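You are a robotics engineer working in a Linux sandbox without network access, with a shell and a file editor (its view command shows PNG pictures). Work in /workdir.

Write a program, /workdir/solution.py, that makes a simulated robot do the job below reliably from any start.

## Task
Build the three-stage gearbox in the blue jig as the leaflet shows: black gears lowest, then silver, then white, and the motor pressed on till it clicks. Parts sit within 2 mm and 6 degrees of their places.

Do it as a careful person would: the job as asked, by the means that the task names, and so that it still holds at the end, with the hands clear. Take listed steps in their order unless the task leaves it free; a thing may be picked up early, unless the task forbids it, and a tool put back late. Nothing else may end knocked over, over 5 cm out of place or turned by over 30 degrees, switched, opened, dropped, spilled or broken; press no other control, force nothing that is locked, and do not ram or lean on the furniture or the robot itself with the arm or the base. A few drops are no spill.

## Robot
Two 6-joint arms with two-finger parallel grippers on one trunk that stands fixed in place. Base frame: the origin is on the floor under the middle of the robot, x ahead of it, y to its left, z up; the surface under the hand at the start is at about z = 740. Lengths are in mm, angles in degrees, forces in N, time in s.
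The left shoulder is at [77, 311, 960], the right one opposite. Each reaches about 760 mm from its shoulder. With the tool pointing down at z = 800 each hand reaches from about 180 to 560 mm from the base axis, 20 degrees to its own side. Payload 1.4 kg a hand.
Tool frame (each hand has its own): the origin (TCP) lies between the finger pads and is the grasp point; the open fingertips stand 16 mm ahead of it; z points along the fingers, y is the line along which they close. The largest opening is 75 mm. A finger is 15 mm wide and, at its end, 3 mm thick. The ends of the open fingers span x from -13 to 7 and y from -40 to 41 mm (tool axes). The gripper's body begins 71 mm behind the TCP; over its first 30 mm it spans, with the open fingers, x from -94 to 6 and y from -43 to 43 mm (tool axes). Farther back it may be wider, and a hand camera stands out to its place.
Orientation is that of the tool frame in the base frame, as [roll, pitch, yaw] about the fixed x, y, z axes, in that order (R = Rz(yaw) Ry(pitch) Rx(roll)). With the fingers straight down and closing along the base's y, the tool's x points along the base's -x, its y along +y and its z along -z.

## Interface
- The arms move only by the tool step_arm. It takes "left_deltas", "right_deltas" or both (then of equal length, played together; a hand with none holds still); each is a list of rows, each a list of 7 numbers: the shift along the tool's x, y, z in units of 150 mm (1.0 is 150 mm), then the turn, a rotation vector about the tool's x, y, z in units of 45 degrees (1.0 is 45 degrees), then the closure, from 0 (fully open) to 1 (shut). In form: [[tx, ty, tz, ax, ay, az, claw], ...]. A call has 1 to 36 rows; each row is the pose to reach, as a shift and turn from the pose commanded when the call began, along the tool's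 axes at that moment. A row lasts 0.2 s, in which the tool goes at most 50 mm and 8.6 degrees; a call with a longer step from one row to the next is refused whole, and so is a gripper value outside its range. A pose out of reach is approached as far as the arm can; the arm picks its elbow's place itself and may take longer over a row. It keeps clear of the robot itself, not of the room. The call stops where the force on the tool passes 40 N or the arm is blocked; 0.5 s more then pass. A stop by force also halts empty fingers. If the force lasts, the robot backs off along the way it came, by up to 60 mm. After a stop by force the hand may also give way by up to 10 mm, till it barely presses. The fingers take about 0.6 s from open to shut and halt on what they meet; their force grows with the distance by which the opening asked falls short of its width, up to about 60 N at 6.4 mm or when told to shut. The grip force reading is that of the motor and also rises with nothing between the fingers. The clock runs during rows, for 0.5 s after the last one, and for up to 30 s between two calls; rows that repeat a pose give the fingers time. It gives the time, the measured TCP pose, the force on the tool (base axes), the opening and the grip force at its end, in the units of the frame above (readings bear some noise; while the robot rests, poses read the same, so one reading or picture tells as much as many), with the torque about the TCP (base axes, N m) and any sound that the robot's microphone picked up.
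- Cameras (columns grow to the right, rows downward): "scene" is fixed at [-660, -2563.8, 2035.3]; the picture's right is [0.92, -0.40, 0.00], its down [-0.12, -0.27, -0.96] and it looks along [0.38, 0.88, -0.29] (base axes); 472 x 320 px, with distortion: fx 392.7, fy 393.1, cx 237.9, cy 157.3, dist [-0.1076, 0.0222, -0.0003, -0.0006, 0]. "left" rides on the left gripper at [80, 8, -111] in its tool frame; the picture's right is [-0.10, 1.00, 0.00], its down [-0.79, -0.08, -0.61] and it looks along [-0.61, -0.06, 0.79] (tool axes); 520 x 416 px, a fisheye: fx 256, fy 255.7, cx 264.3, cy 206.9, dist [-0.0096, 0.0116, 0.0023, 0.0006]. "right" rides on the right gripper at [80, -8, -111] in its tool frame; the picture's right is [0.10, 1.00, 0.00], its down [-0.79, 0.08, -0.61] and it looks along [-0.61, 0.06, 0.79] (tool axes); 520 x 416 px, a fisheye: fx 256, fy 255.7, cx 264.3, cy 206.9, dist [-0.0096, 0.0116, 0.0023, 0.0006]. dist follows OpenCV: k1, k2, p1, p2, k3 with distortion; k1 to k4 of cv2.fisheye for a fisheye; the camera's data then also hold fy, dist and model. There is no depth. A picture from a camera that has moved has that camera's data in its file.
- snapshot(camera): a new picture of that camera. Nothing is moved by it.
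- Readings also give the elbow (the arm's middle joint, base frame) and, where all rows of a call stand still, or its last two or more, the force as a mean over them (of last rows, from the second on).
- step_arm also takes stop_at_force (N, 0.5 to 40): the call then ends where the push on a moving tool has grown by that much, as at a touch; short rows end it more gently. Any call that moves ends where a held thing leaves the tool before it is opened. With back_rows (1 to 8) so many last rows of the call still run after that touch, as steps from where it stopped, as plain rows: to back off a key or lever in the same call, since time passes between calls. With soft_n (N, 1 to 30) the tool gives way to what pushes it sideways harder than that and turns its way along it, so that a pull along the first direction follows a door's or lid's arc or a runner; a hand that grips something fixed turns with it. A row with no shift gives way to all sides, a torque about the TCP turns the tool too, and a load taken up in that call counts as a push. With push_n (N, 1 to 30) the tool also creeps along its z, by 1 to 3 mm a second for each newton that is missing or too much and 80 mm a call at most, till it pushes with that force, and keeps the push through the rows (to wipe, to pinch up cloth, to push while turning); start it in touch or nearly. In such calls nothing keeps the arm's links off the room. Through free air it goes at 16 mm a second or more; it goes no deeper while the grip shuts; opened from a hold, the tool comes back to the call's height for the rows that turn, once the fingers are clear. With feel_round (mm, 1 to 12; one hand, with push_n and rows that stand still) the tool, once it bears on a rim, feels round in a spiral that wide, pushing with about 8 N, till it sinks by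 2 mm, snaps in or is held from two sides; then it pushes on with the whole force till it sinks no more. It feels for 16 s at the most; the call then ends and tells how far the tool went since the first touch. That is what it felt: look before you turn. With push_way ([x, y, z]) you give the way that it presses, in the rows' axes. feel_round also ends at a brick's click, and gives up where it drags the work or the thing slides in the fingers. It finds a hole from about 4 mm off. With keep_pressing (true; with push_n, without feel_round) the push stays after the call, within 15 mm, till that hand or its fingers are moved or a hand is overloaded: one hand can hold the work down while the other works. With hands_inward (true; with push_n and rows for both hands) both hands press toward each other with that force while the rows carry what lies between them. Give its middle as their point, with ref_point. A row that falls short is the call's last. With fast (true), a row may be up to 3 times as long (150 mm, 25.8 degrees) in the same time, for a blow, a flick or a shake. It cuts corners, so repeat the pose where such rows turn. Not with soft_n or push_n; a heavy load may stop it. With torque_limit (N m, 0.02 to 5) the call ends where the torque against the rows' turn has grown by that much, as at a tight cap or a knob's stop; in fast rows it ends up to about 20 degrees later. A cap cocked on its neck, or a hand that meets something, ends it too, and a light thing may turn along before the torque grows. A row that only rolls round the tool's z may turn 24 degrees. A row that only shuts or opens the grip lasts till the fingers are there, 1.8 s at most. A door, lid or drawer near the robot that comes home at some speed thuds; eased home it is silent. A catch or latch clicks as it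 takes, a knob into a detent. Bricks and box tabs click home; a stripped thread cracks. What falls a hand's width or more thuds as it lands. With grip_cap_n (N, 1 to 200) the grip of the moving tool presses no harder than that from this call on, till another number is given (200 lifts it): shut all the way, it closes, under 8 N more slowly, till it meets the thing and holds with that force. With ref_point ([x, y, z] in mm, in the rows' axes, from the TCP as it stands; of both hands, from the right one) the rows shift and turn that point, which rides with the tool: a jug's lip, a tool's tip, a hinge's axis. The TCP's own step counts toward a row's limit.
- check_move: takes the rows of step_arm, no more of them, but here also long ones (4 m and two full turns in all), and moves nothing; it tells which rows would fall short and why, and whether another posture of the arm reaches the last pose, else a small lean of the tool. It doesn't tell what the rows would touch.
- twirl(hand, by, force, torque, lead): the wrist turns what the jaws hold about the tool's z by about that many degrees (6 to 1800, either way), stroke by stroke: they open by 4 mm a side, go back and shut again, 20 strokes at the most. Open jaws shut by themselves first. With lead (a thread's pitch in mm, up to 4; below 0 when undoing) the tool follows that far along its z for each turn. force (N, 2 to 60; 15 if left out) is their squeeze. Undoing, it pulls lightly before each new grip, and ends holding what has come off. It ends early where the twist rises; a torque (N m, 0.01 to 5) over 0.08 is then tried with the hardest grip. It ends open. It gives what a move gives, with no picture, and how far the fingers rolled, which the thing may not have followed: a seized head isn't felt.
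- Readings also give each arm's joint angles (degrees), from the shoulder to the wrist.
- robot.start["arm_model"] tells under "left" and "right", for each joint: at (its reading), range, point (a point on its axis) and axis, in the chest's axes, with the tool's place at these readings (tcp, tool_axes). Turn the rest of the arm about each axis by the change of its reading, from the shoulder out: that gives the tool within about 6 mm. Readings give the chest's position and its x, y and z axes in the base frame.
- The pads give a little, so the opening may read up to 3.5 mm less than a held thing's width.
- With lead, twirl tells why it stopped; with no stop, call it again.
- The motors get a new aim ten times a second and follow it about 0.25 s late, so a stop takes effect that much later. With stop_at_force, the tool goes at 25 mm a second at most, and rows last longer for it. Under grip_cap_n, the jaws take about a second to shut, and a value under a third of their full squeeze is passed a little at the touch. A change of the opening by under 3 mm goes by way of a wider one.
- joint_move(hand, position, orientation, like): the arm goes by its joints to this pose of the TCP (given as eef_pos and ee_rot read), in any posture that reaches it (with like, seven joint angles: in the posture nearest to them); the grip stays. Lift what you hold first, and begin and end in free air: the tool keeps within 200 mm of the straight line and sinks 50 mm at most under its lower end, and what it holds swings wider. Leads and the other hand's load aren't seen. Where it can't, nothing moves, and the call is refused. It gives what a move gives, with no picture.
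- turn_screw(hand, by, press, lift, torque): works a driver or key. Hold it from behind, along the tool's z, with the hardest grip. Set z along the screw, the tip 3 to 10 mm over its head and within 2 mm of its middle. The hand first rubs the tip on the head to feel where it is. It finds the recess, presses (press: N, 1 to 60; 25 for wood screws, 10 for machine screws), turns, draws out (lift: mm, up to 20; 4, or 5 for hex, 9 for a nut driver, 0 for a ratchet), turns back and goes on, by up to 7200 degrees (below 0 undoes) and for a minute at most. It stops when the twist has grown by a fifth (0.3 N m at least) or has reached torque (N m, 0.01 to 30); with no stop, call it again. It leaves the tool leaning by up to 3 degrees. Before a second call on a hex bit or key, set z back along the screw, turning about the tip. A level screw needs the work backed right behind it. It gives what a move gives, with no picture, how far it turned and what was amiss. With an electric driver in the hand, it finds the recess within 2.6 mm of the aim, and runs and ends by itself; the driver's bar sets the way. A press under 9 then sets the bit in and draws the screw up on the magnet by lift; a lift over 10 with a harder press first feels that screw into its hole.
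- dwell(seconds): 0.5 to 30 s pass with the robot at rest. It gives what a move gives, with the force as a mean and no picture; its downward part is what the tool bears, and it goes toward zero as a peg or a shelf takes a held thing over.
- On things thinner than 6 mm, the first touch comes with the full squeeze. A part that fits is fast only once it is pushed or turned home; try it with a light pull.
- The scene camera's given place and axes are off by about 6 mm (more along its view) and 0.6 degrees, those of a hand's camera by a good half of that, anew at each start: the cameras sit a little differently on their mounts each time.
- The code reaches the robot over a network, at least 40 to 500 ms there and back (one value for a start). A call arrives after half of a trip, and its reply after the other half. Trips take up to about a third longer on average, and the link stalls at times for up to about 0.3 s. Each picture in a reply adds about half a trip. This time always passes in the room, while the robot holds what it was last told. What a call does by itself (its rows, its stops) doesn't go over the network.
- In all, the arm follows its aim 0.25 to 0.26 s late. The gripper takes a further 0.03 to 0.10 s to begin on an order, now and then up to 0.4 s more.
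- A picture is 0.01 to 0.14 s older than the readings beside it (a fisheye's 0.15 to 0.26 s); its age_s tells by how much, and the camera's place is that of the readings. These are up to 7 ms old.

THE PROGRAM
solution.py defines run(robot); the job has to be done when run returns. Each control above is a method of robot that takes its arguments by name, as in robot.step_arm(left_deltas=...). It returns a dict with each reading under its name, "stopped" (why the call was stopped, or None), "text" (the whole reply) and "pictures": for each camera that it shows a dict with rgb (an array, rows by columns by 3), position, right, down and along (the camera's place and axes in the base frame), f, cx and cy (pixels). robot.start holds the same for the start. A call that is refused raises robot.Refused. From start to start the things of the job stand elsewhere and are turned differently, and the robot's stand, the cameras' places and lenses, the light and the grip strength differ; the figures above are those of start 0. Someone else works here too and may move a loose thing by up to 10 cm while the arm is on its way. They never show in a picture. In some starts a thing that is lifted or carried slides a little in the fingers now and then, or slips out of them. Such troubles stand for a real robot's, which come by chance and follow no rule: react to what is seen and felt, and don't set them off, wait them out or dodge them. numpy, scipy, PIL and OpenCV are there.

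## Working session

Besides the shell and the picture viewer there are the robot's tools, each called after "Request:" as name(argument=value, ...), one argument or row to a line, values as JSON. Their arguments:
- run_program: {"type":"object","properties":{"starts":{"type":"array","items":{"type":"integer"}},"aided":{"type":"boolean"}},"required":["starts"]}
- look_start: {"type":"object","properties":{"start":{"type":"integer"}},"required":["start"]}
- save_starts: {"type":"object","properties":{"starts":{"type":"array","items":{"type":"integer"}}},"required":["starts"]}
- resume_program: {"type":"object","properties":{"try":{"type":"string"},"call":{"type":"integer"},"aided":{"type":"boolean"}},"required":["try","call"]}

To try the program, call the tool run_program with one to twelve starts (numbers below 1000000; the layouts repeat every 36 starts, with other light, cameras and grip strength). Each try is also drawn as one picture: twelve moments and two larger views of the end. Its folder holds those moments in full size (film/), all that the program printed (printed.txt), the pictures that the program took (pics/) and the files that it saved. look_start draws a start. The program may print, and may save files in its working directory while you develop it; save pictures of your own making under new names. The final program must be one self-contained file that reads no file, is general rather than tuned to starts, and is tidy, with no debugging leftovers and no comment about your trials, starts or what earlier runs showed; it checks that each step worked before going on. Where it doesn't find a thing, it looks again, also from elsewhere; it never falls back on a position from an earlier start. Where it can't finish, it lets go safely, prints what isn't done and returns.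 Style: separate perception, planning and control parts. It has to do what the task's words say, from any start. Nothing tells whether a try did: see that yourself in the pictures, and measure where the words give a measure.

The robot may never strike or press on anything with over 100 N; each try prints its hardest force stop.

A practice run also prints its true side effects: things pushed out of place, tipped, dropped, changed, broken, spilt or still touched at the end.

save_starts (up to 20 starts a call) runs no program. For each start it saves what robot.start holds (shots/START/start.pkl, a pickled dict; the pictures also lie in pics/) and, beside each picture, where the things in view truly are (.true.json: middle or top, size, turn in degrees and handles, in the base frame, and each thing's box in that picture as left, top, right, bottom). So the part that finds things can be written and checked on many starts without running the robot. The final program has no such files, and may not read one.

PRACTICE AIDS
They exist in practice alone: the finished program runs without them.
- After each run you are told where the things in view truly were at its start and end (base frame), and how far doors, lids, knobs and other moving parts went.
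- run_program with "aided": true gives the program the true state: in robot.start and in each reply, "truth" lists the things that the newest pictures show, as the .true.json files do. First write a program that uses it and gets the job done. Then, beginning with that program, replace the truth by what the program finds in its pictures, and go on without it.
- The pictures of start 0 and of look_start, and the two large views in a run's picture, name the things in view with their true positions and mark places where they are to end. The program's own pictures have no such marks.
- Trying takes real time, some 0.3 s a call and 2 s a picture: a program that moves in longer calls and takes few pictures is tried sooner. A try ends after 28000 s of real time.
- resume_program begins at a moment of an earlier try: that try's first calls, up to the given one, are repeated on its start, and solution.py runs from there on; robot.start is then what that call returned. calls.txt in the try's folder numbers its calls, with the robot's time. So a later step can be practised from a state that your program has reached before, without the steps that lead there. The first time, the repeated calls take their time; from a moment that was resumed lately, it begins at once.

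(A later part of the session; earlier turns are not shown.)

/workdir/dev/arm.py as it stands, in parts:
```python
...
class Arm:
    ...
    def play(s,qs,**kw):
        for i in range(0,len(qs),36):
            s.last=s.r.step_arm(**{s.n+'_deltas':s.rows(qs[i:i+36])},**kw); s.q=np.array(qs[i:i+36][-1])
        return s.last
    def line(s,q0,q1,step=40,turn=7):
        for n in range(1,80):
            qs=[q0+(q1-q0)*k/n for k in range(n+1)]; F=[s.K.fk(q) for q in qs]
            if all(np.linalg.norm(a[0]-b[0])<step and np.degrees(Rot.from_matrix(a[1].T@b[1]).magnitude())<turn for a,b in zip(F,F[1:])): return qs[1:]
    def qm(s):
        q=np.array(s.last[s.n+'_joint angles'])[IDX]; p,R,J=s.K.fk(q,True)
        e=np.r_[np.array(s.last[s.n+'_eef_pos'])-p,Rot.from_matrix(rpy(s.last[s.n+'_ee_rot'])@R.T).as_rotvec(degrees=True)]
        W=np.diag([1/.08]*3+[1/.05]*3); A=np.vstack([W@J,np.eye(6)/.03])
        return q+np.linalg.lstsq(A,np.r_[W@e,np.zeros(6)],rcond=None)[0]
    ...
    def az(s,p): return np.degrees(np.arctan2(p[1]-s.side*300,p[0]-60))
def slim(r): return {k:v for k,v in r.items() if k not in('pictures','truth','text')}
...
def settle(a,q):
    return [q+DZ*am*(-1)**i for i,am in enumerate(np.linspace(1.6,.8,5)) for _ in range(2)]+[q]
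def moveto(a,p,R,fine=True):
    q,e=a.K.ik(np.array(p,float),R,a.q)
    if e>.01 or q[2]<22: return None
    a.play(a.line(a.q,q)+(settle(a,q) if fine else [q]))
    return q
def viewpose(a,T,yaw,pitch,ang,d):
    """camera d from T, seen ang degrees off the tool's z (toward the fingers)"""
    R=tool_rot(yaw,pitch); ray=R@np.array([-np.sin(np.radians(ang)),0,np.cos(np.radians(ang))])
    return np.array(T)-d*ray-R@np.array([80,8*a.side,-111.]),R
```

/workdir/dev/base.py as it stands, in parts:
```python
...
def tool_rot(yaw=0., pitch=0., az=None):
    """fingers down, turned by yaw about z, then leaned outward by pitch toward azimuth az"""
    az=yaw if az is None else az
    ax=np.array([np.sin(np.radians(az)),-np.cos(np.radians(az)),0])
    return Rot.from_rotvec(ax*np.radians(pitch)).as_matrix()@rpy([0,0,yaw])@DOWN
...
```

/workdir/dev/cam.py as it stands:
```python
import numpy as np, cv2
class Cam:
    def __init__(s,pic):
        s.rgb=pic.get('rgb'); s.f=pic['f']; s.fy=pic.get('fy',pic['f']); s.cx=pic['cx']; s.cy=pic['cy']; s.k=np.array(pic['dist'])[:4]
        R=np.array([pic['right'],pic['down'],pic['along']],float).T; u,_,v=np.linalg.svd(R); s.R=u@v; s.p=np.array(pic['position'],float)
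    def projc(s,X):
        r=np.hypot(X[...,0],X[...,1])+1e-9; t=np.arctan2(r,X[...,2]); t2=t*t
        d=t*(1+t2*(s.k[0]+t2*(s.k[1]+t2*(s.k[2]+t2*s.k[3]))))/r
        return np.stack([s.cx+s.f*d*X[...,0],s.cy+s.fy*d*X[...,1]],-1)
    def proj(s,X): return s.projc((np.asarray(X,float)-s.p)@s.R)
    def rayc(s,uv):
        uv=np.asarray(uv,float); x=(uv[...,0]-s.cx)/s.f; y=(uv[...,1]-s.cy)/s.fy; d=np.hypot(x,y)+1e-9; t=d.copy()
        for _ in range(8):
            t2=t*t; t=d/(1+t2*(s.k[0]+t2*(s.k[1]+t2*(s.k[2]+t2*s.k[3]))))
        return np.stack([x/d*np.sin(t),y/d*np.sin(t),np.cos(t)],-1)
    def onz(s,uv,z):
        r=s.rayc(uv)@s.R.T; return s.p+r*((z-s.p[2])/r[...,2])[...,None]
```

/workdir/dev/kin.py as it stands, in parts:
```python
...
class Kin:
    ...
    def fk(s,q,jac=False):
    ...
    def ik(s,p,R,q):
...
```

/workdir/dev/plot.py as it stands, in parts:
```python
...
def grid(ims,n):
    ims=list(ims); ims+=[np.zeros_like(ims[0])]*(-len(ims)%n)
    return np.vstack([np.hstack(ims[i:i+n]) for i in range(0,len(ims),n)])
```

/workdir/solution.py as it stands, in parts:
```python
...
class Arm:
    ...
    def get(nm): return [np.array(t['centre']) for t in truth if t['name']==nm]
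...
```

View /workdir/view/a.png

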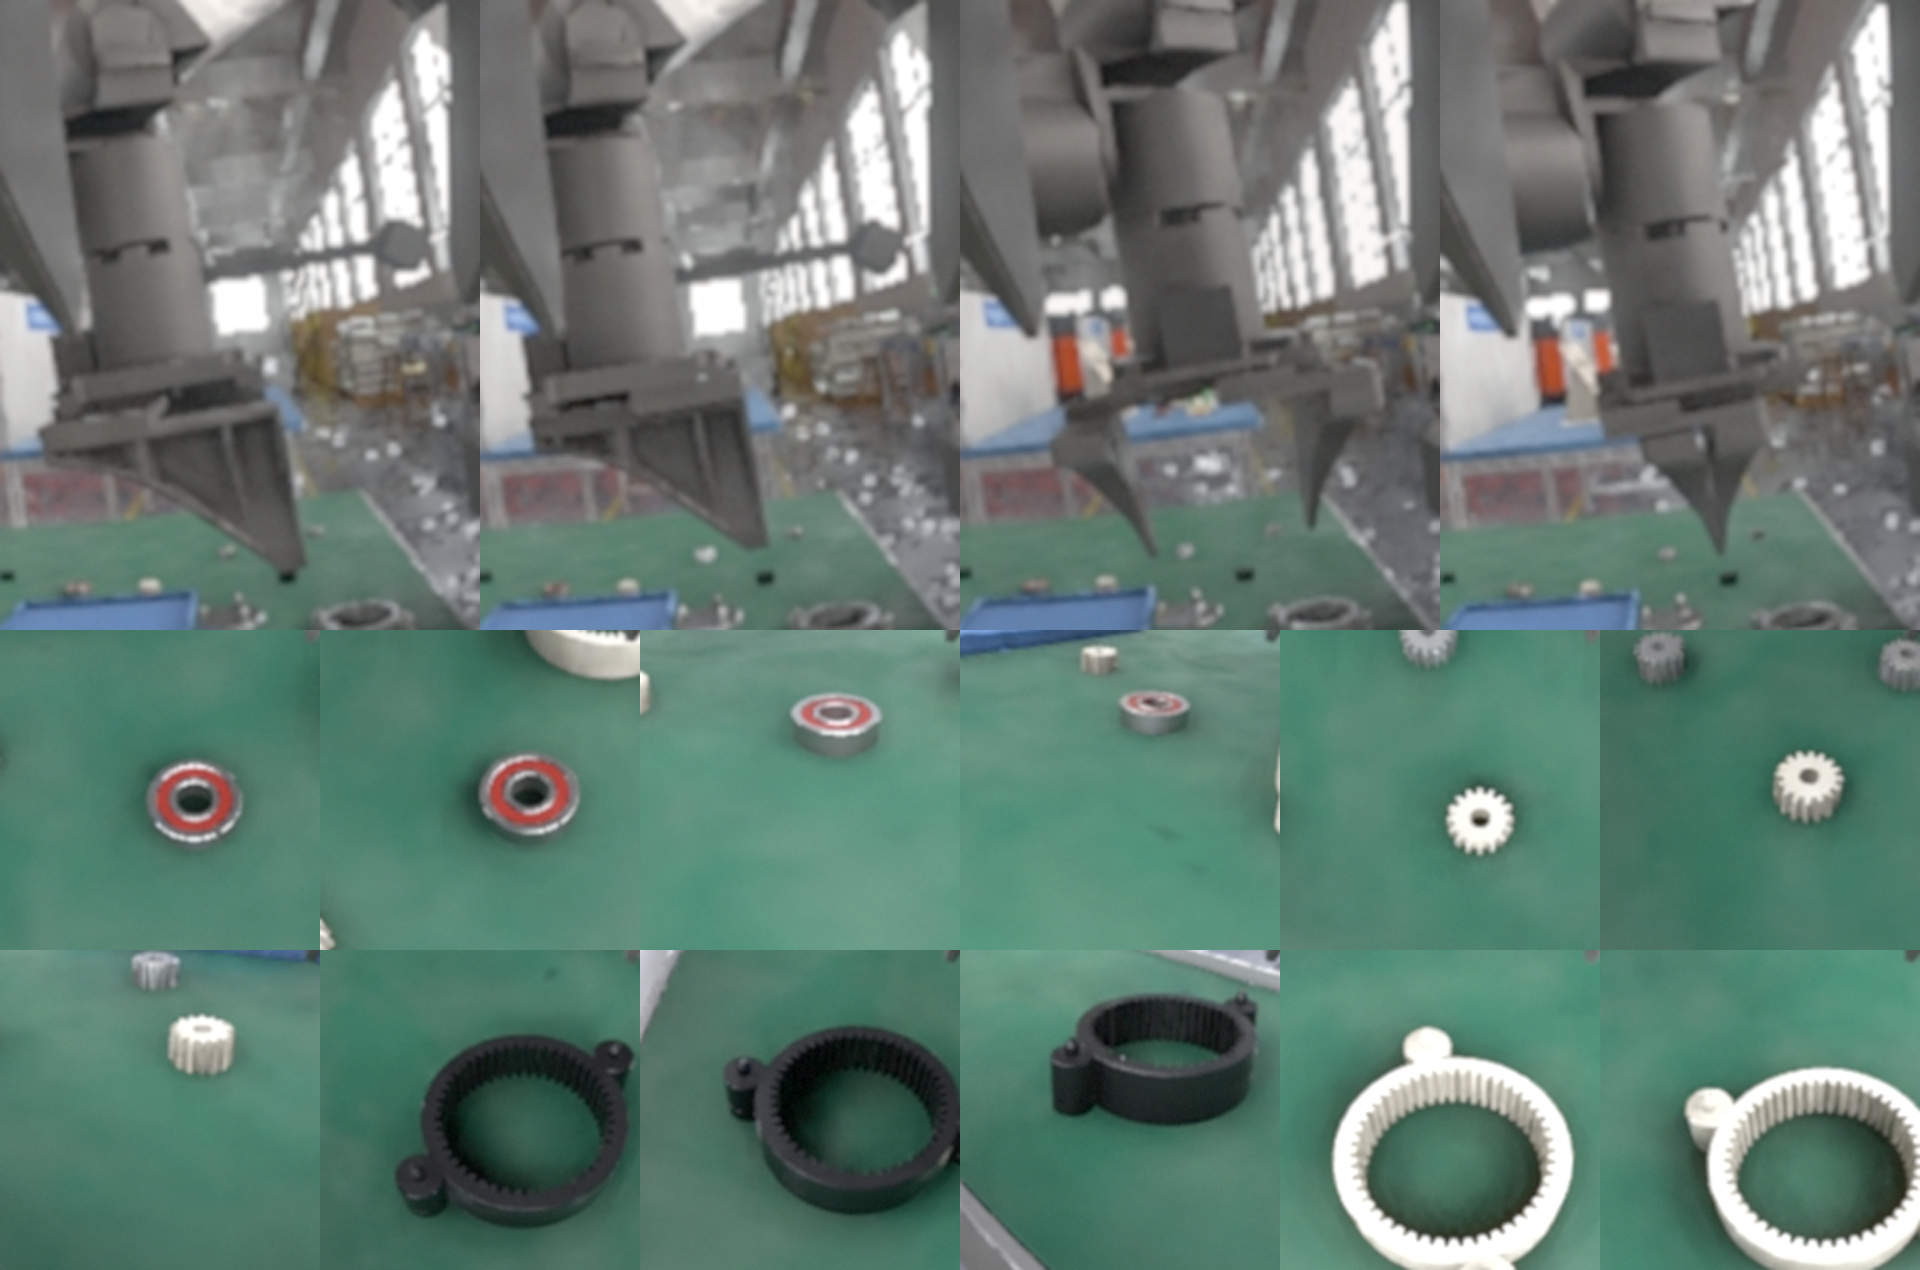

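```bash
cd /workdir; cat > dev/edge.py <<'E'
import numpy as np, cv2
from scipy.spatial.transform import Rotation as Rot
from scipy.optimize import least_squares
from cam import Cam
class Solid:
    """tubes rows: x,y,ri,ro,z0,z1 ; boxes rows: x,y,hx,hy,z0,z1"""
    def __init__(s,tubes,boxes=(),skip=()):
        s.t=np.array(tubes,float).reshape(-1,6); s.b=np.array(boxes,float).reshape(-1,6); s.skip=set(skip)
    def hides(s,eye,P,e=.12):
        D=eye-P; out=np.zeros(len(P),bool)
        if len(s.t):
            x,y,ri,ro,z0,z1=s.t.T[:,None,:]
            px=P[:,:1]-x; py=P[:,1:2]-y; dx,dy,dz=D.T[:,:,None]; dz=np.where(abs(dz)<1e-9,1e-9,dz)
            ta=(z0+e-P[:,2:])/dz; tb=(z1-e-P[:,2:])/dz
            A=dx*dx+dy*dy+1e-12; B=px*dx+py*dy; C=px*px+py*py
            disc=B*B-A*(C-(ro-e)**2); sq=np.sqrt(np.maximum(disc,0))
            a=np.maximum(np.maximum(np.minimum(ta,tb),(-B-sq)/A),0); b=np.minimum(np.minimum(np.maximum(ta,tb),(-B+sq)/A),1)
            far=np.maximum(C+a*(2*B+A*a),C+b*(2*B+A*b))
            out|=((disc>0)&(b>a)&(far>(ri+e)**2)).any(1)
        for x,y,hx,hy,z0,z1 in s.b:
            Dd=np.where(abs(D)<1e-9,1e-9,D); t0=(np.array([x-hx,y-hy,z0])+e-P)/Dd; t1=(np.array([x+hx,y+hy,z1])-e-P)/Dd
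            out|=np.maximum(np.minimum(t0,t1).max(1),0)<np.minimum(np.maximum(t0,t1).min(1),1)
        return out
    def pts(s,d):
        al=np.vstack([s.t,s.b])[d[:,0].astype(int)]
        return np.c_[al[:,0]+al[:,2]*d[:,1]+al[:,3]*d[:,2],al[:,1]+al[:,2]*d[:,3]+al[:,3]*d[:,4],al[:,4]+(al[:,5]-al[:,4])*d[:,5]]
    def samples(s,eye,step=1.5):
        ds=[];Ts=[]
        for i,(x,y,ri,ro,z0,z1) in enumerate(s.t):
            for inner,r in((1,ri),(0,ro)):
                if r<=0: continue
                n=max(8,int(2*np.pi*r/step)); a=np.arange(n)*2*np.pi/n; c,sn=np.cos(a),np.sin(a)
                for zf in(0,1):
                    if (i,'io'[1-inner]+'bt'[zf]) in s.skip: continue
                    ds.append(np.c_[np.full(n,i),c*inner,c*(1-inner),sn*inner,sn*(1-inner),np.full(n,zf)]); Ts.append(np.c_[-sn,c,0*a])
            dd=np.hypot(eye[0]-x,eye[1]-y); n=int((z1-z0)/step)
            if dd>ro and n and (i,'s') not in s.skip:
                for sg in(-1,1):
                    a=np.arctan2(eye[1]-y,eye[0]-x)+sg*np.arccos(ro/dd); o=np.ones(n)
                    ds.append(np.c_[o*i,0*o,o*np.cos(a),0*o,o*np.sin(a),(np.arange(n)+.5)/n]); Ts.append(np.c_[0*o,0*o,o])
        for j,(x,y,hx,hy,z0,z1) in enumerate(s.b):
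            i=j+len(s.t)
            for zf in(0,1):
                if (i,'o'+'bt'[zf]) in s.skip: continue
                for sg in(-1,1):
                    u=np.arange(-hx+4,hx-4,step*1.5)/hx; o=np.ones(len(u)); ds.append(np.c_[o*i,u,0*o,0*o,o*sg,o*zf]); Ts.append(np.c_[o,0*o,0*o])
                    u=np.arange(-hy+4,hy-4,step*1.5)/hy; o=np.ones(len(u)); ds.append(np.c_[o*i,o*sg,0*o,0*o,u,o*zf]); Ts.append(np.c_[0*o,o,0*o])
        d=np.vstack(ds); T=np.vstack(Ts); P=s.pts(d)
        keep=~s.hides(eye,P)
        Q=P+np.c_[0*d[:,:2],.3-.6*d[:,5]]
        r=np.hypot(Q[:,:1]-s.t[:,0],Q[:,1:2]-s.t[:,1])
        keep&=~((r>np.where(s.t[:,2]>0,s.t[:,2]+.1,-1))&(r<s.t[:,3]-.1)&(Q[:,2:]>s.t[:,4])&(Q[:,2:]<s.t[:,5])).any(1)
        return d[keep],T[keep]
def feat(rgb,wl=.35):
    im=rgb.astype(np.float32); R,G,B=im[...,0],im[...,1],im[...,2]
    return np.dstack([G-(R+B)/2,(B-R)*.6,(R+G+B)/3*wl])
def profiles(F,uv,nrm,half,ds=.5):
    o=np.arange(-half-1,half+1+1e-6,ds); acc=0; tg=nrm[:,::-1]*[1,-1]
    for k in(-1,0,1):
        M=(uv[:,None]+k*tg[:,None]+o[None,:,None]*nrm[:,None]).astype(np.float32)
        acc=acc+cv2.remap(F,M,None,cv2.INTER_CUBIC,borderMode=cv2.BORDER_REPLICATE)
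    k=int(round(1/ds)); return o[k:-k],(acc[:,2*k:]-acc[:,:-2*k])/6
def pick(o,g,sig):
    g=np.linalg.norm(g,axis=2)
    pk=np.zeros_like(g,bool); pk[:,1:-1]=(g[:,1:-1]>=g[:,:-2])&(g[:,1:-1]>g[:,2:])
    sc=np.where(pk,g*np.exp(-.5*(o/sig)**2),0); j=np.clip(sc.argmax(1),1,len(o)-2); i=np.arange(len(g))
    a,b,c=g[i,j-1],g[i,j],g[i,j+1]; off=o[j]+(o[1]-o[0])*np.clip(.5*(a-c)/(a-2*b+c-1e-9),-1,1)
    return off,np.where(sc.max(1)>0,b,0)
def normals(cam,X,T):
    uv=cam.proj(X); t=cam.proj(X+.1*T)-uv; l=np.linalg.norm(t,axis=1); t/=l[:,None]+1e-12
    return uv,t[:,::-1]*[1,-1],l
def inview(uv):
    u,v=uv.T
    fing=((abs(u-200)<25)|(abs(u-335)<25))&(v>160)|((v>185)&((u<215)|(u>315)))|(v>280)
    return (u>4)&(u<515)&(v>4)&(np.hypot(u-264,v-207)<265)&~fing
class View:
    def __init__(s,pic): s.cam=Cam(pic); s.F=feat(pic['rgb']); s.R0=s.cam.R.copy(); s.p0=s.cam.p.copy(); s.x=np.zeros(6)
    def set(s,x): s.x=np.array(x); s.cam.R=Rot.from_rotvec(x[:3],degrees=True).as_matrix()@s.R0; s.cam.p=s.p0+x[3:]
    def sample(s,sol,Ro,po,step=1.5):
        d,T=sol.samples(Ro.T@(s.cam.p-po),step); uv,n,l=normals(s.cam,sol.pts(d)@Ro.T+po,T@Ro.T); k=inview(uv)
        return d[k],uv[k],n[k]
    def coarse(s,sol,Ro,po,rad=30):
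        for rad in (rad,6):
            d,uv,n=s.sample(sol,Ro,po); Fb=cv2.GaussianBlur(s.F,(0,0),1.2); gx=cv2.Sobel(Fb,-1,1,0)/8; gy=cv2.Sobel(Fb,-1,0,1)/8
            best=(0,)
            for ro in (-3,0,3):
              c=uv.mean(0); Rr=Rot.from_euler('z',ro,degrees=True).as_matrix()[:2,:2]; uv2=(uv-c)@Rr.T+c
              sh=np.mgrid[-rad:rad+1:1,-rad:rad+1:1].reshape(2,-1).T; M=(uv2[None,::2]+sh[:,None]).astype(np.float32)
              g=cv2.remap(gx,M,None,0)*n[::2,:1]+cv2.remap(gy,M,None,0)*n[::2,1:]
              sc=np.sqrt(np.linalg.norm(g,axis=2)).mean(1)
              if sc.max()>best[0]: best=(sc.max(),uv2+sh[sc.argmax()])
            X=sol.pts(d)@Ro.T+po; t=s.x[3:].copy()
            def f(w): s.set(np.r_[w,t]); return (s.cam.proj(X)-best[1]).ravel()
            f(least_squares(f,s.x[:3]).x)
    def draw(s,sol,Ro,po,sc=3,half=75,gamma=.8):
        d,uv,n=s.sample(sol,Ro,po); c=np.clip(((uv.max(0)+uv.min(0))/2).astype(int),half,[520-half,416-half]); x0,y0=c-half
        im=(255*(s.cam.rgb[y0:y0+2*half,x0:x0+2*half,::-1]/255.)**gamma).astype(np.uint8); im=cv2.resize(im,None,fx=sc,fy=sc,interpolation=cv2.INTER_CUBIC)
        for p in ((uv-[x0,y0]+.5)*sc-.5): cv2.circle(im,(int(round(p[0])),int(round(p[1]))),1,(0,0,255),-1)
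        return np.ascontiguousarray(im[::-1,::-1])
def fitmulti(views,make,par,free,Ro,po,sigs=(4,3,2,1.5,1,1),psig=6.):
    par=dict(par)
    for sig in sigs:
        sol=make(par); obs=[]
        for v in views:
            d,uv,n=v.sample(sol,Ro,po); o,g=profiles(v.F,uv,n,int(2.5*sig)+1); off,st=pick(o,g,sig)
            obs.append((d,uv+off[:,None]*n,n,np.sqrt(np.clip(st/6,0,1))))
        x0=np.r_[[par[k] for k in free],np.concatenate([v.x for v in views])]; nf=len(free)
        def f(x):
            sol=make({**par,**dict(zip(free,x))}); out=[(x[:nf]-x0[:nf])*.3]
            for i,(v,(d,t,n,w)) in enumerate(zip(views,obs)):
                v.set(x[nf+6*i:nf+6*i+6]); out+=[((v.cam.proj(sol.pts(d)@Ro.T+po)-t)*n).sum(1)*w,v.x[:3]*.1,v.x[3:]/psig*.3]
            return np.concatenate(out)
        r=least_squares(f,x0,loss='cauchy',f_scale=max(.35,sig/3),max_nfev=12); res=f(r.x); par.update(zip(free,r.x))
    return par,np.median(abs(res))
E
cat > dev/g1.py <<'E'
import sys,pickle; sys.path.insert(0,'dev')
from edge import *; from plot import grid
np.set_printoptions(precision=2,suppress=True,linewidth=200)
Z=lambda a:Rot.from_euler('z',a,degrees=True).as_matrix()
def L(run,tag): return [View(l[2]) for l in pickle.load(open(f'runs/{run}/log.pkl','rb'))[0] if l[0]==tag and l[2] is not None]
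def ring(p): return Solid([(0,0,p['ri'],p['ro'],0,p['h'])]+[t for s in(-1,1) for t in((s*p['e'],0,0,p['re'],0,p['h']),(s*p['e'],0,0,p['rd'],p['h'],p['h']+p['hd']))],skip=[(2,'ot'),(4,'ot')])
def go(views,make,par,free,yaw,po,**kw):
    Ro=Z(yaw); po=np.array(po,float)
    for v in views: v.coarse(make(par),Ro,po)
    fitmulti(views,make,par,[],Ro,po,sigs=(4,3))
    par,m=fitmulti(views,make,par,free,Ro,po)
    print({k:round(float(v),2) for k,v in par.items()},round(m,3)); print(np.array([v.x for v in views]))
    return [v.draw(make(par),Ro,po,**kw) for v in views]
if __name__=='__main__':
    P=dict(ri=22.5,ro=28,h=15,e=34,re=6.5,rd=2,hd=4)
    ims=go(L('009_start0','silver ring'),ring,P,['ri','ro','h','re','rd'],-75,[349,-376,740],sc=2.6)
    ims+=go(L('009_start0','black ring'),ring,{**P,'h':18},['ri','ro','h','re'],169,[332,-68,740],sc=2.6,gamma=.6)[:3]
    cv2.imwrite('view/a.png',grid(ims,5))
E
time python3 dev/g1.py
```

```text
{'ri': 23.22, 'ro': 29.02, 'h': 14.28, 'e': 34.0, 're': 6.57, 'rd': 0.9, 'hd': 4.0} 0.213
[[ 1.41 -0.81 -2.07 -2.24  0.12 -1.4 ]
 [ 1.81 -1.25 -1.49 -3.35  0.41 -1.15]
 [ 1.79 -0.62 -1.72 -5.24 -1.83 -1.96]
 [ 1.82 -1.9  -1.46 -0.52  0.85  1.78]
 [ 2.2  -1.41 -0.93 -3.39  1.52  0.1 ]
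 [ 1.66 -0.91 -0.91 -2.9  -1.72 -1.78]
 [ 2.55 -1.79 -1.25  0.73  1.48  2.45]]
{'ri': 23.67, 'ro': 28.95, 'h': 16.76, 'e': 34.0, 're': 6.3, 'rd': 2.0, 'hd': 4.0} 0.208
[[ 1.21  0.86 -2.18 -3.5  -1.68 -3.31]
 [ 1.28  0.62 -1.79 -5.93 -0.78 -1.7 ]
 [ 1.01  1.14 -1.38 -4.09 -4.18 -2.81]
 [ 2.17  0.77 -1.77 -3.58  1.72  0.89]
 [ 1.91  0.7  -0.96 -6.4  -1.89 -1.14]]
real	0m9.239s
user	0m13.109s
sys	0m0.563s
```

View /workdir/view/a.png

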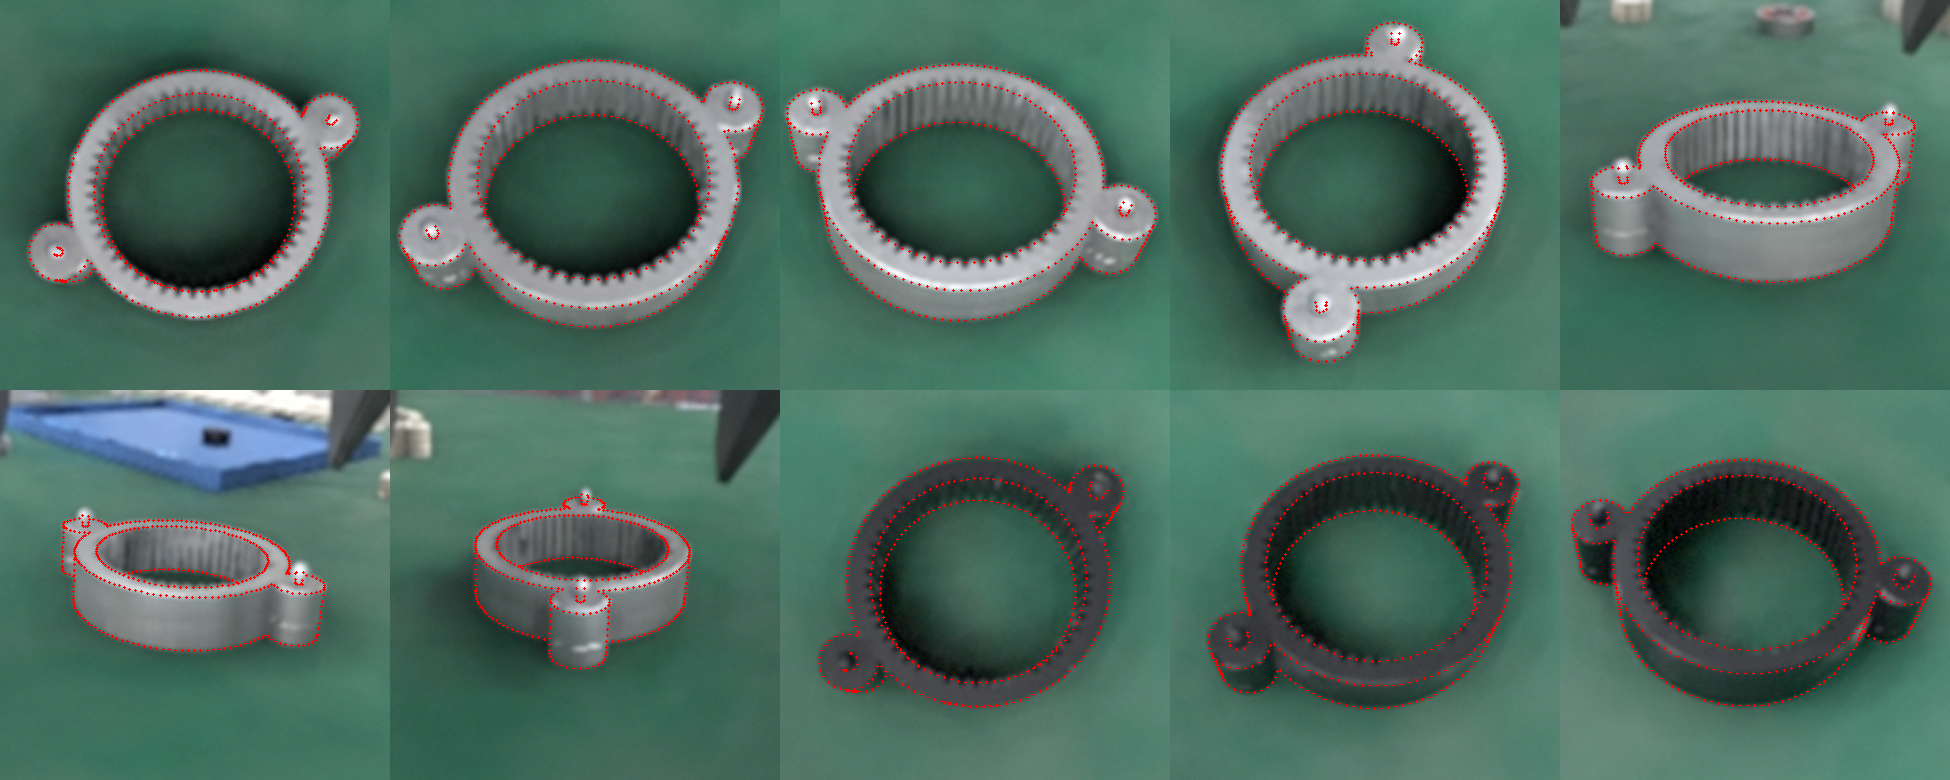

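```bash
cd /workdir; cat > dev/g2.py <<'E'
from g1 import *
def jig(p): 
    z=p['t']; h=p['h']
    return Solid([(0,0,p['ri'],p['ro'],z,h)]+[(s*p['e'],0,0,p['re'],z,h) for s in(-1,1)]+[(a*p['sx'],b*p['sy'],0,p['rs'],z,z+1) for a in(-1,1) for b in(-1,1)],[(0,0,p['hx'],p['hy'],0,z)],skip=[(0,'ib')]+[(i,'ob') for i in range(3,7)])
def cover(p): 
    h=p['h']
    return Solid([(0,0,p['ri'],p['ro'],h-p['f'],h),(0,0,0,p['rn'],0,h-p['f']-p['m']),(0,0,0,p['rm'],h-p['f']-p['m'],h-p['f'])]+[(s*34,0,0,6.5,h-p['f'],h) for s in(-1,1)],skip=[(0,'ib')])
def carrier(p):
    h=p['h']
    return Solid([(0,0,0,p['ro'],h-p['f'],h),(0,0,0,p['rn'],0,h-p['f'])]+[(p['e']*np.cos(a+p['a']),p['e']*np.sin(a+p['a']),0,p['rp'],h,h+p['hp']) for a in np.radians([0,120,240])])
def motor(p):
    h=p['h']
    return Solid([(0,0,0,p['ro'],p['z0'],p['z1']),(0,0,0,p['rb'],p['z1'],h),(0,0,0,p['rt'],h,h+p['ht'])]+[(s*34,0,0,6.5,p['z0'],p['z1']) for s in(-1,1)])
def tube(p): return Solid([(0,0,p['ri'],p['ro'],0,p['h'])])
if __name__=='__main__':
    V=L('009_start0','jig')
    for v in V: v.set([1.3,.8,-1.6,-3,0,-1])
    v=V[1]; print(v.cam.onz([[385-(213)/2.2,220-(1245-968)/2.2],[385-431/2.2,220-(1207-968)/2.2]],792))
    print(v.cam.onz([[385-(155)/2.2,220-(1217-968)/2.2],[385-425/2.2,220-(1175-968)/2.2],[385-170/2.2,220-(1415-968)/2.2]],748))
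    ims=go(L('009_start9','cover')[:5],cover,dict(h=34,ri=12,ro=29,f=8,rn=12,m=5,rm=16),['h','ri','ro','f','rn'],55,[315,226,740],sc=2.6)
    ims+=go(L('009_start1','spindle')[2:],carrier,dict(h=51,ro=21.5,f=4,rn=4,e=15,a=0,rp=2,hp=8),['h','ro','f','rn','e','a','hp'],-82,[366,-279,740],sc=3.9,half=50)
    ims+=go(L('009_start20','carrier')[:5],carrier,dict(h=14.5,ro=21.5,f=4,rn=7.5,e=15,a=0,rp=2,hp=8),['ro','f','e','a','hp'],-165,[301,458,740],sc=3.9,half=50,gamma=.6)
    go(L('009_start0','bearing'),tube,dict(ri=4,ro=11.5,h=7),['ri','ro','h'],0,[493,-419,740])
    go(L('009_start0','planet'),tube,dict(ri=2,ro=8,h=10),['ri','ro','h'],0,[342,-220,740])
    go(L('009_start0','white ring'),ring,dict(ri=22.5,ro=28,h=15,e=34,re=6.5,rd=2,hd=4),['ri','ro','h'],-20,[505,-510,740]) if 0 else 0
    cv2.imwrite('view/a.png',grid(ims,5))
E
time python3 dev/g2.py; python3 -c "
import pickle
for run in ('009_start0','009_start20'):
  s=set()
  for l in pickle.load(open(f'runs/{run}/log.pkl','rb'))[0]:
    for t in l[6]:
        if 'motor' in t['name'] or 'white ring' in t['name'] or 'jig' in t['name']: s.add(str({k:v for k,v in t.items() if k!='box'}))
  print(s)
print({t['name'] for l in pickle.load(open(f'runs/009_start0/log.pkl','rb'))[0] for t in l[6]})
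"
```

```text
[[471.33  31.55 792.  ]
 [472.26 -35.75 792.  ]]
[[514.16  52.58 748.  ]
 [516.37 -60.54 748.  ]
 [433.25  52.46 748.  ]]
{'h': 33.11, 'ri': 13.12, 'ro': 28.94, 'f': 5.85, 'rn': 15.04, 'm': 5.0, 'rm': 16.0} 0.203
[[ -2.78  -3.74  -0.45  -1.83  -0.97 -10.17]
 [ -2.67  -4.61  -0.63  -0.85  -1.28  -5.65]
 [ -2.77  -4.54  -0.69  -6.02   2.92  -0.66]
 [ -3.48  -5.15  -0.58  -0.73  -8.68  -3.84]
 [ -1.78  -4.28  -2.88   0.58  -0.71   2.02]]
{'h': 49.07, 'ro': 21.93, 'f': 0.01, 'rn': 4.82, 'e': 16.76, 'a': -0.54, 'rp': 2.0, 'hp': 10.47} 0.217
[[  0.2    2.36 -27.07 -26.34  25.35   0.53]
 [  0.14   2.55 -11.02  11.08  10.91   1.73]
 [ -0.99   2.69   1.92  -0.78  -9.53  -2.1 ]
 [-19.34  12.29 -22.28 -67.94  61.61  91.01]
 [ -1.81   3.24   0.3   -0.18  -3.22  -0.19]]
{'h': 14.5, 'ro': 21.72, 'f': 3.31, 'rn': 7.5, 'e': 17.16, 'a': -0.08, 'rp': 2.0, 'hp': 6.64} 0.233
[[  1.6    4.87  11.44  17.31 -26.44   9.96]
 [ -1.03   3.47 -14.35  -9.17  -3.69   7.12]
 [  7.39 -11.19   0.44 -17.6  -17.04 -34.03]
 [ -2.11   0.78  -0.92  -9.81  -6.7    0.69]
 [ -3.66   4.92  -6.35  -8.06  -3.8    0.65]]
{'ri': 5.23, 'ro': 10.63, 'h': 6.94} 0.237
[[  1.46  -3.24  -0.5  -10.53  -1.08   0.94]
 [  0.34  -1.5   -0.28  -9.34  -3.69   4.15]
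 [  2.97  -3.01  -1.09  -4.55   0.22   8.08]
 [ -0.36  -4.96  -1.    15.92  -3.52 -20.65]
 [ -0.1    0.53  -0.24   7.92   3.96   0.66]
 [  2.8    2.64   2.03   3.75 -19.25   0.07]]
{'ri': 2.51, 'ro': 8.78, 'h': 9.25} 0.258
[[  0.83  -1.63   0.04  -7.01  -0.37  -2.85]
 [  3.17  -6.07   0.31 -14.58  -8.32  -8.02]
 [  2.47  -3.44  -0.1   -5.86  -1.18  -8.  ]]
{"{'name': 'white ring gear', 'centre': [502.0, -502.0, 750.0], 'size': [81.0, 58.0, 21.0], 'yaw': 171.0, 'tilt': 0, 'foot_top_z': [740.0, 761.0]}"}
set()
{'white planet gear', 'output spindle', 'planet carrier', 'white ring gear', 'black planet gear', 'silver planet gear', 'black ring gear', 'gear cover', 'ball bearing', 'silver ring gear'}
real	0m8.539s
user	0m13.737s
sys	0m0.355s
```

View /workdir/view/a.png

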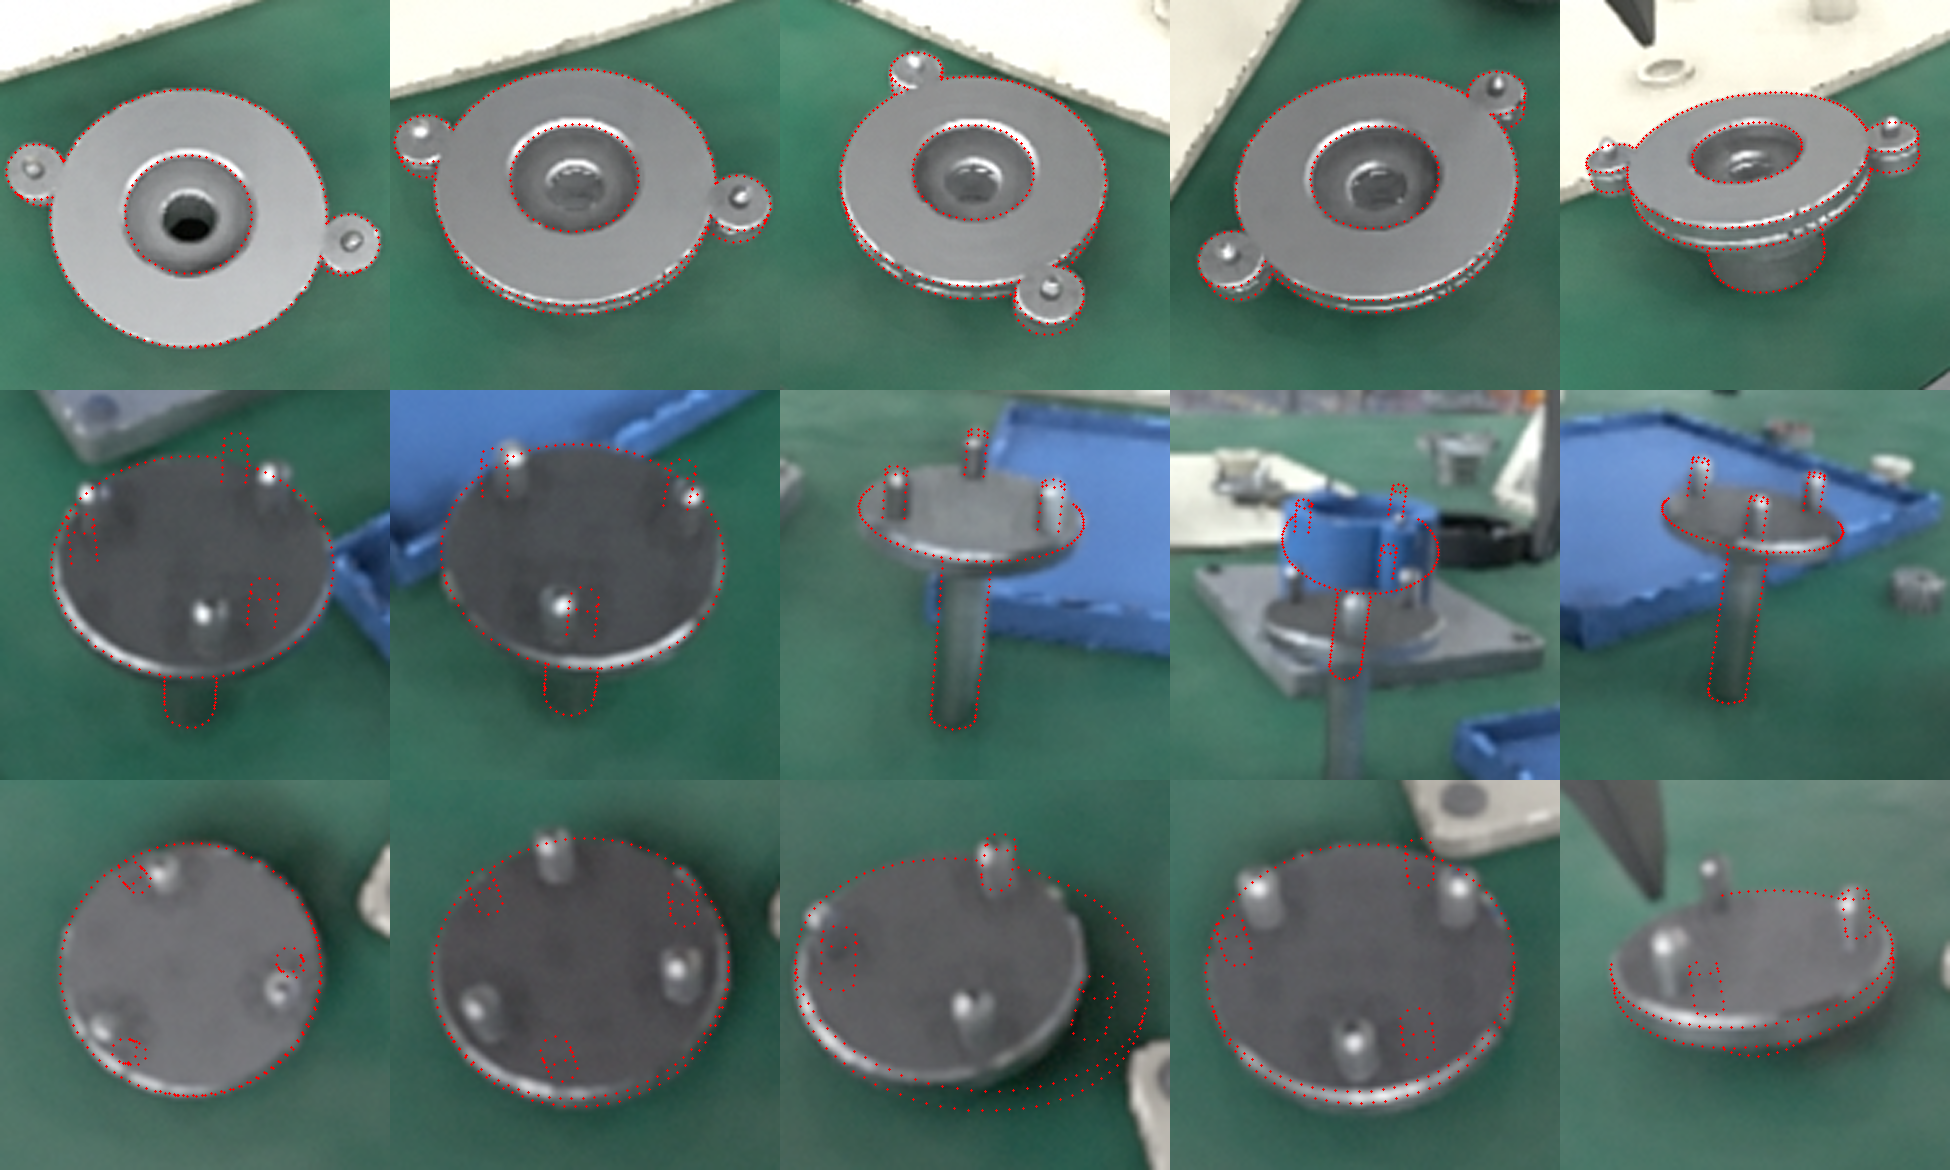

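```bash
cd /workdir; cat > dev/g3.py <<'E'
from g2 import *
V=L('009_start0','jig')
for v in V: v.set([1.3,.8,-1.6,-3,0,-1])
ims=go(V,jig,dict(t=8,h=50,ri=20,ro=29,e=34,re=6.5,sx=54,sy=39,rs=3.5,hx=62,hy=47),['t','h','ri','re','sx','sy','rs','hx','hy'],91,[472,-2,740],sc=2.6,half=110)
cv2.imwrite('view/a.png',grid(ims,3))
E
time python3 dev/g3.py
```

```text
{'t': 8.61, 'h': 47.65, 'ri': 21.58, 'ro': 29.0, 'e': 34.0, 're': 6.63, 'sx': 57.09, 'sy': 42.44, 'rs': 5.84, 'hx': 62.93, 'hy': 48.97} 0.24
[[  1.11   0.26  -0.62  -7.07  -7.33  -1.77]
 [  1.83  -0.34  -0.5   -9.02  -1.66  -0.42]
 [  1.7    0.57   0.17  -8.65  -7.26   0.21]
 [  1.02   0.3   -0.3   -2.76  -8.99   0.37]
 [  2.19   0.29  -0.08 -11.29  -2.31  -2.04]]
real	0m4.927s
user	0m7.575s
sys	0m0.295s
```

View /workdir/view/a.png

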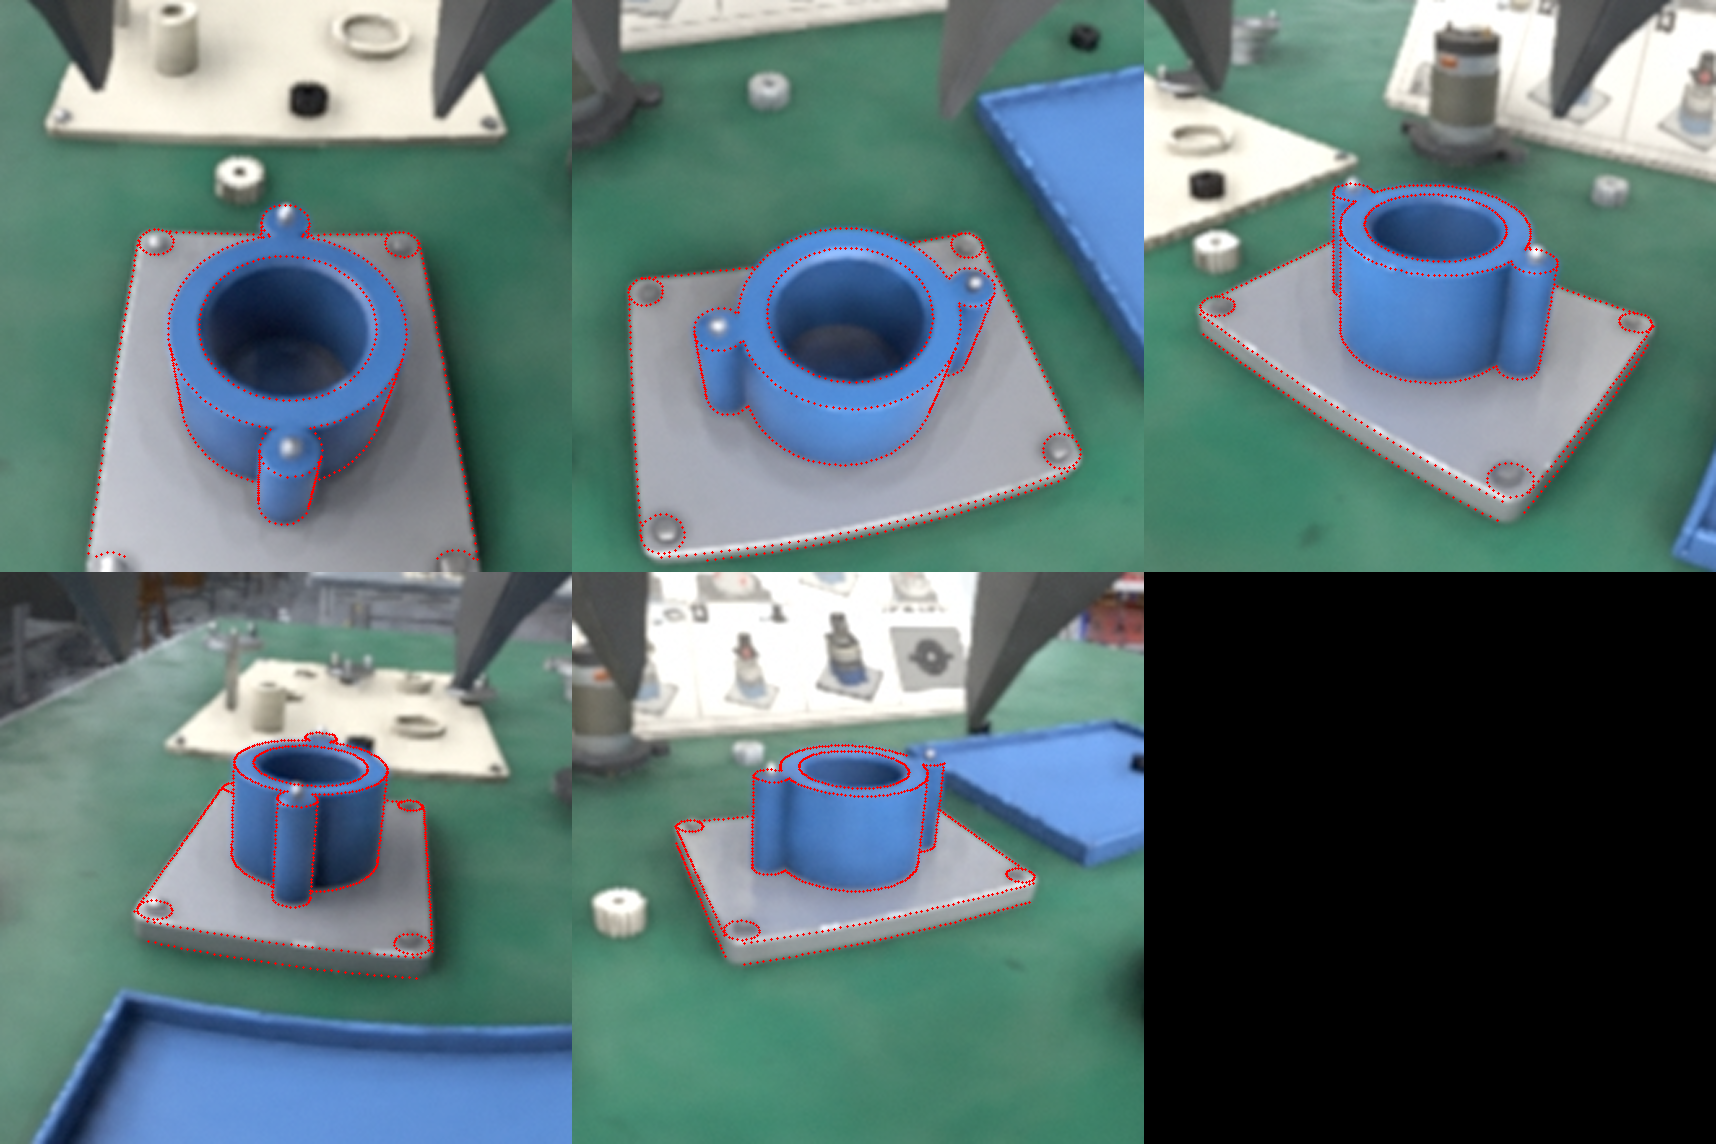

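```bash
cd /workdir
python3 - <<'E'
import sys,pickle; sys.path.insert(0,'dev')
from cam import *
log=pickle.load(open('runs/009_start1/log.pkl','rb'))[0]
c=Cam(log[4][2]); print(c.onz([520-(1217-988)/.95,416-170/.95],788))
c=Cam(log[9][2]); print(c.onz([520-(836-494)/.95,416-(634-395)/.95],788))
E
cat > dev/e5.py <<'E'
def run(robot):
    log=[]; rng=np.random.default_rng(1)
    A=Arm(robot,'right'); B=Arm(robot,'left')
    truth=robot.start['truth']
    T=np.array([480,3,775.]) if any(t['centre'][0] in(681,493,488) for t in truth) else np.array([440,-160,775.])
    for a,b in((A,B),(B,A)):
        moveto(b,[270,b.side*480,1020],tool_rot(b.side*30,0),False)
        n=0; tries=0
        while n<30 and tries<5000:
            tries+=1
            T2=T+np.r_[rng.uniform(-1,1,2)*(25 if n%3 else 140),0]
            p,R=viewpose(a,T2,a.az(T)+rng.uniform(-80,80),rng.uniform(-10,40),rng.uniform(8,20),rng.uniform(150,300))
            if p[2]<865 or (p+R@[80,0,-111])[2]<900 or (p+R@[80,0,-111])[0]<230 or p[0]>640: continue
            d=R.T@(T-p)-[80,0,-111]
            if not 3<np.degrees(np.arctan2(-d[0],d[2]))<24 or abs(np.degrees(np.arctan2(d[1],d[2])))>40: continue
            q,e=a.K.ik(p,R,a.q)
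            if e>.01 or q[2]<22 or abs(q[3])>85 or abs(q[5])>112: continue
            qs=a.line(a.q,q)
            if min(a.K.fk(x)[0][2] for x in qs)<860 or len(qs)>20: continue
            pre=q+rng.choice([-1,1],6)*[1.5,3,3,2,2,2]
            a.play(a.line(a.q,pre)+a.line(pre,q,15,2.5)+[q,q] if n%2 else qs+settle(a,q))
            r=robot.snapshot(camera=a.n); log.append(('jig',a.n,r['pictures'][a.n],a.qm(),a.q.copy(),slim(a.last),r.get('truth'))); n+=1
    pickle.dump((log,slim(robot.start)),open('log.pkl','wb'))
E
cat dev/base.py dev/kin.py dev/arm.py dev/e5.py > solution.py
```

```text
[ 439.77854746 -143.16430686  788.        ]
[ 424.12205254 -134.51075615  788.        ]
```

```bash
cd /workdir; sed -i 's/\[440,-160,775.\]/[430,-142,775.]/' dev/e5.py; cat dev/base.py dev/kin.py dev/arm.py dev/e5.py > solution.py
```

```text
(no output)
```

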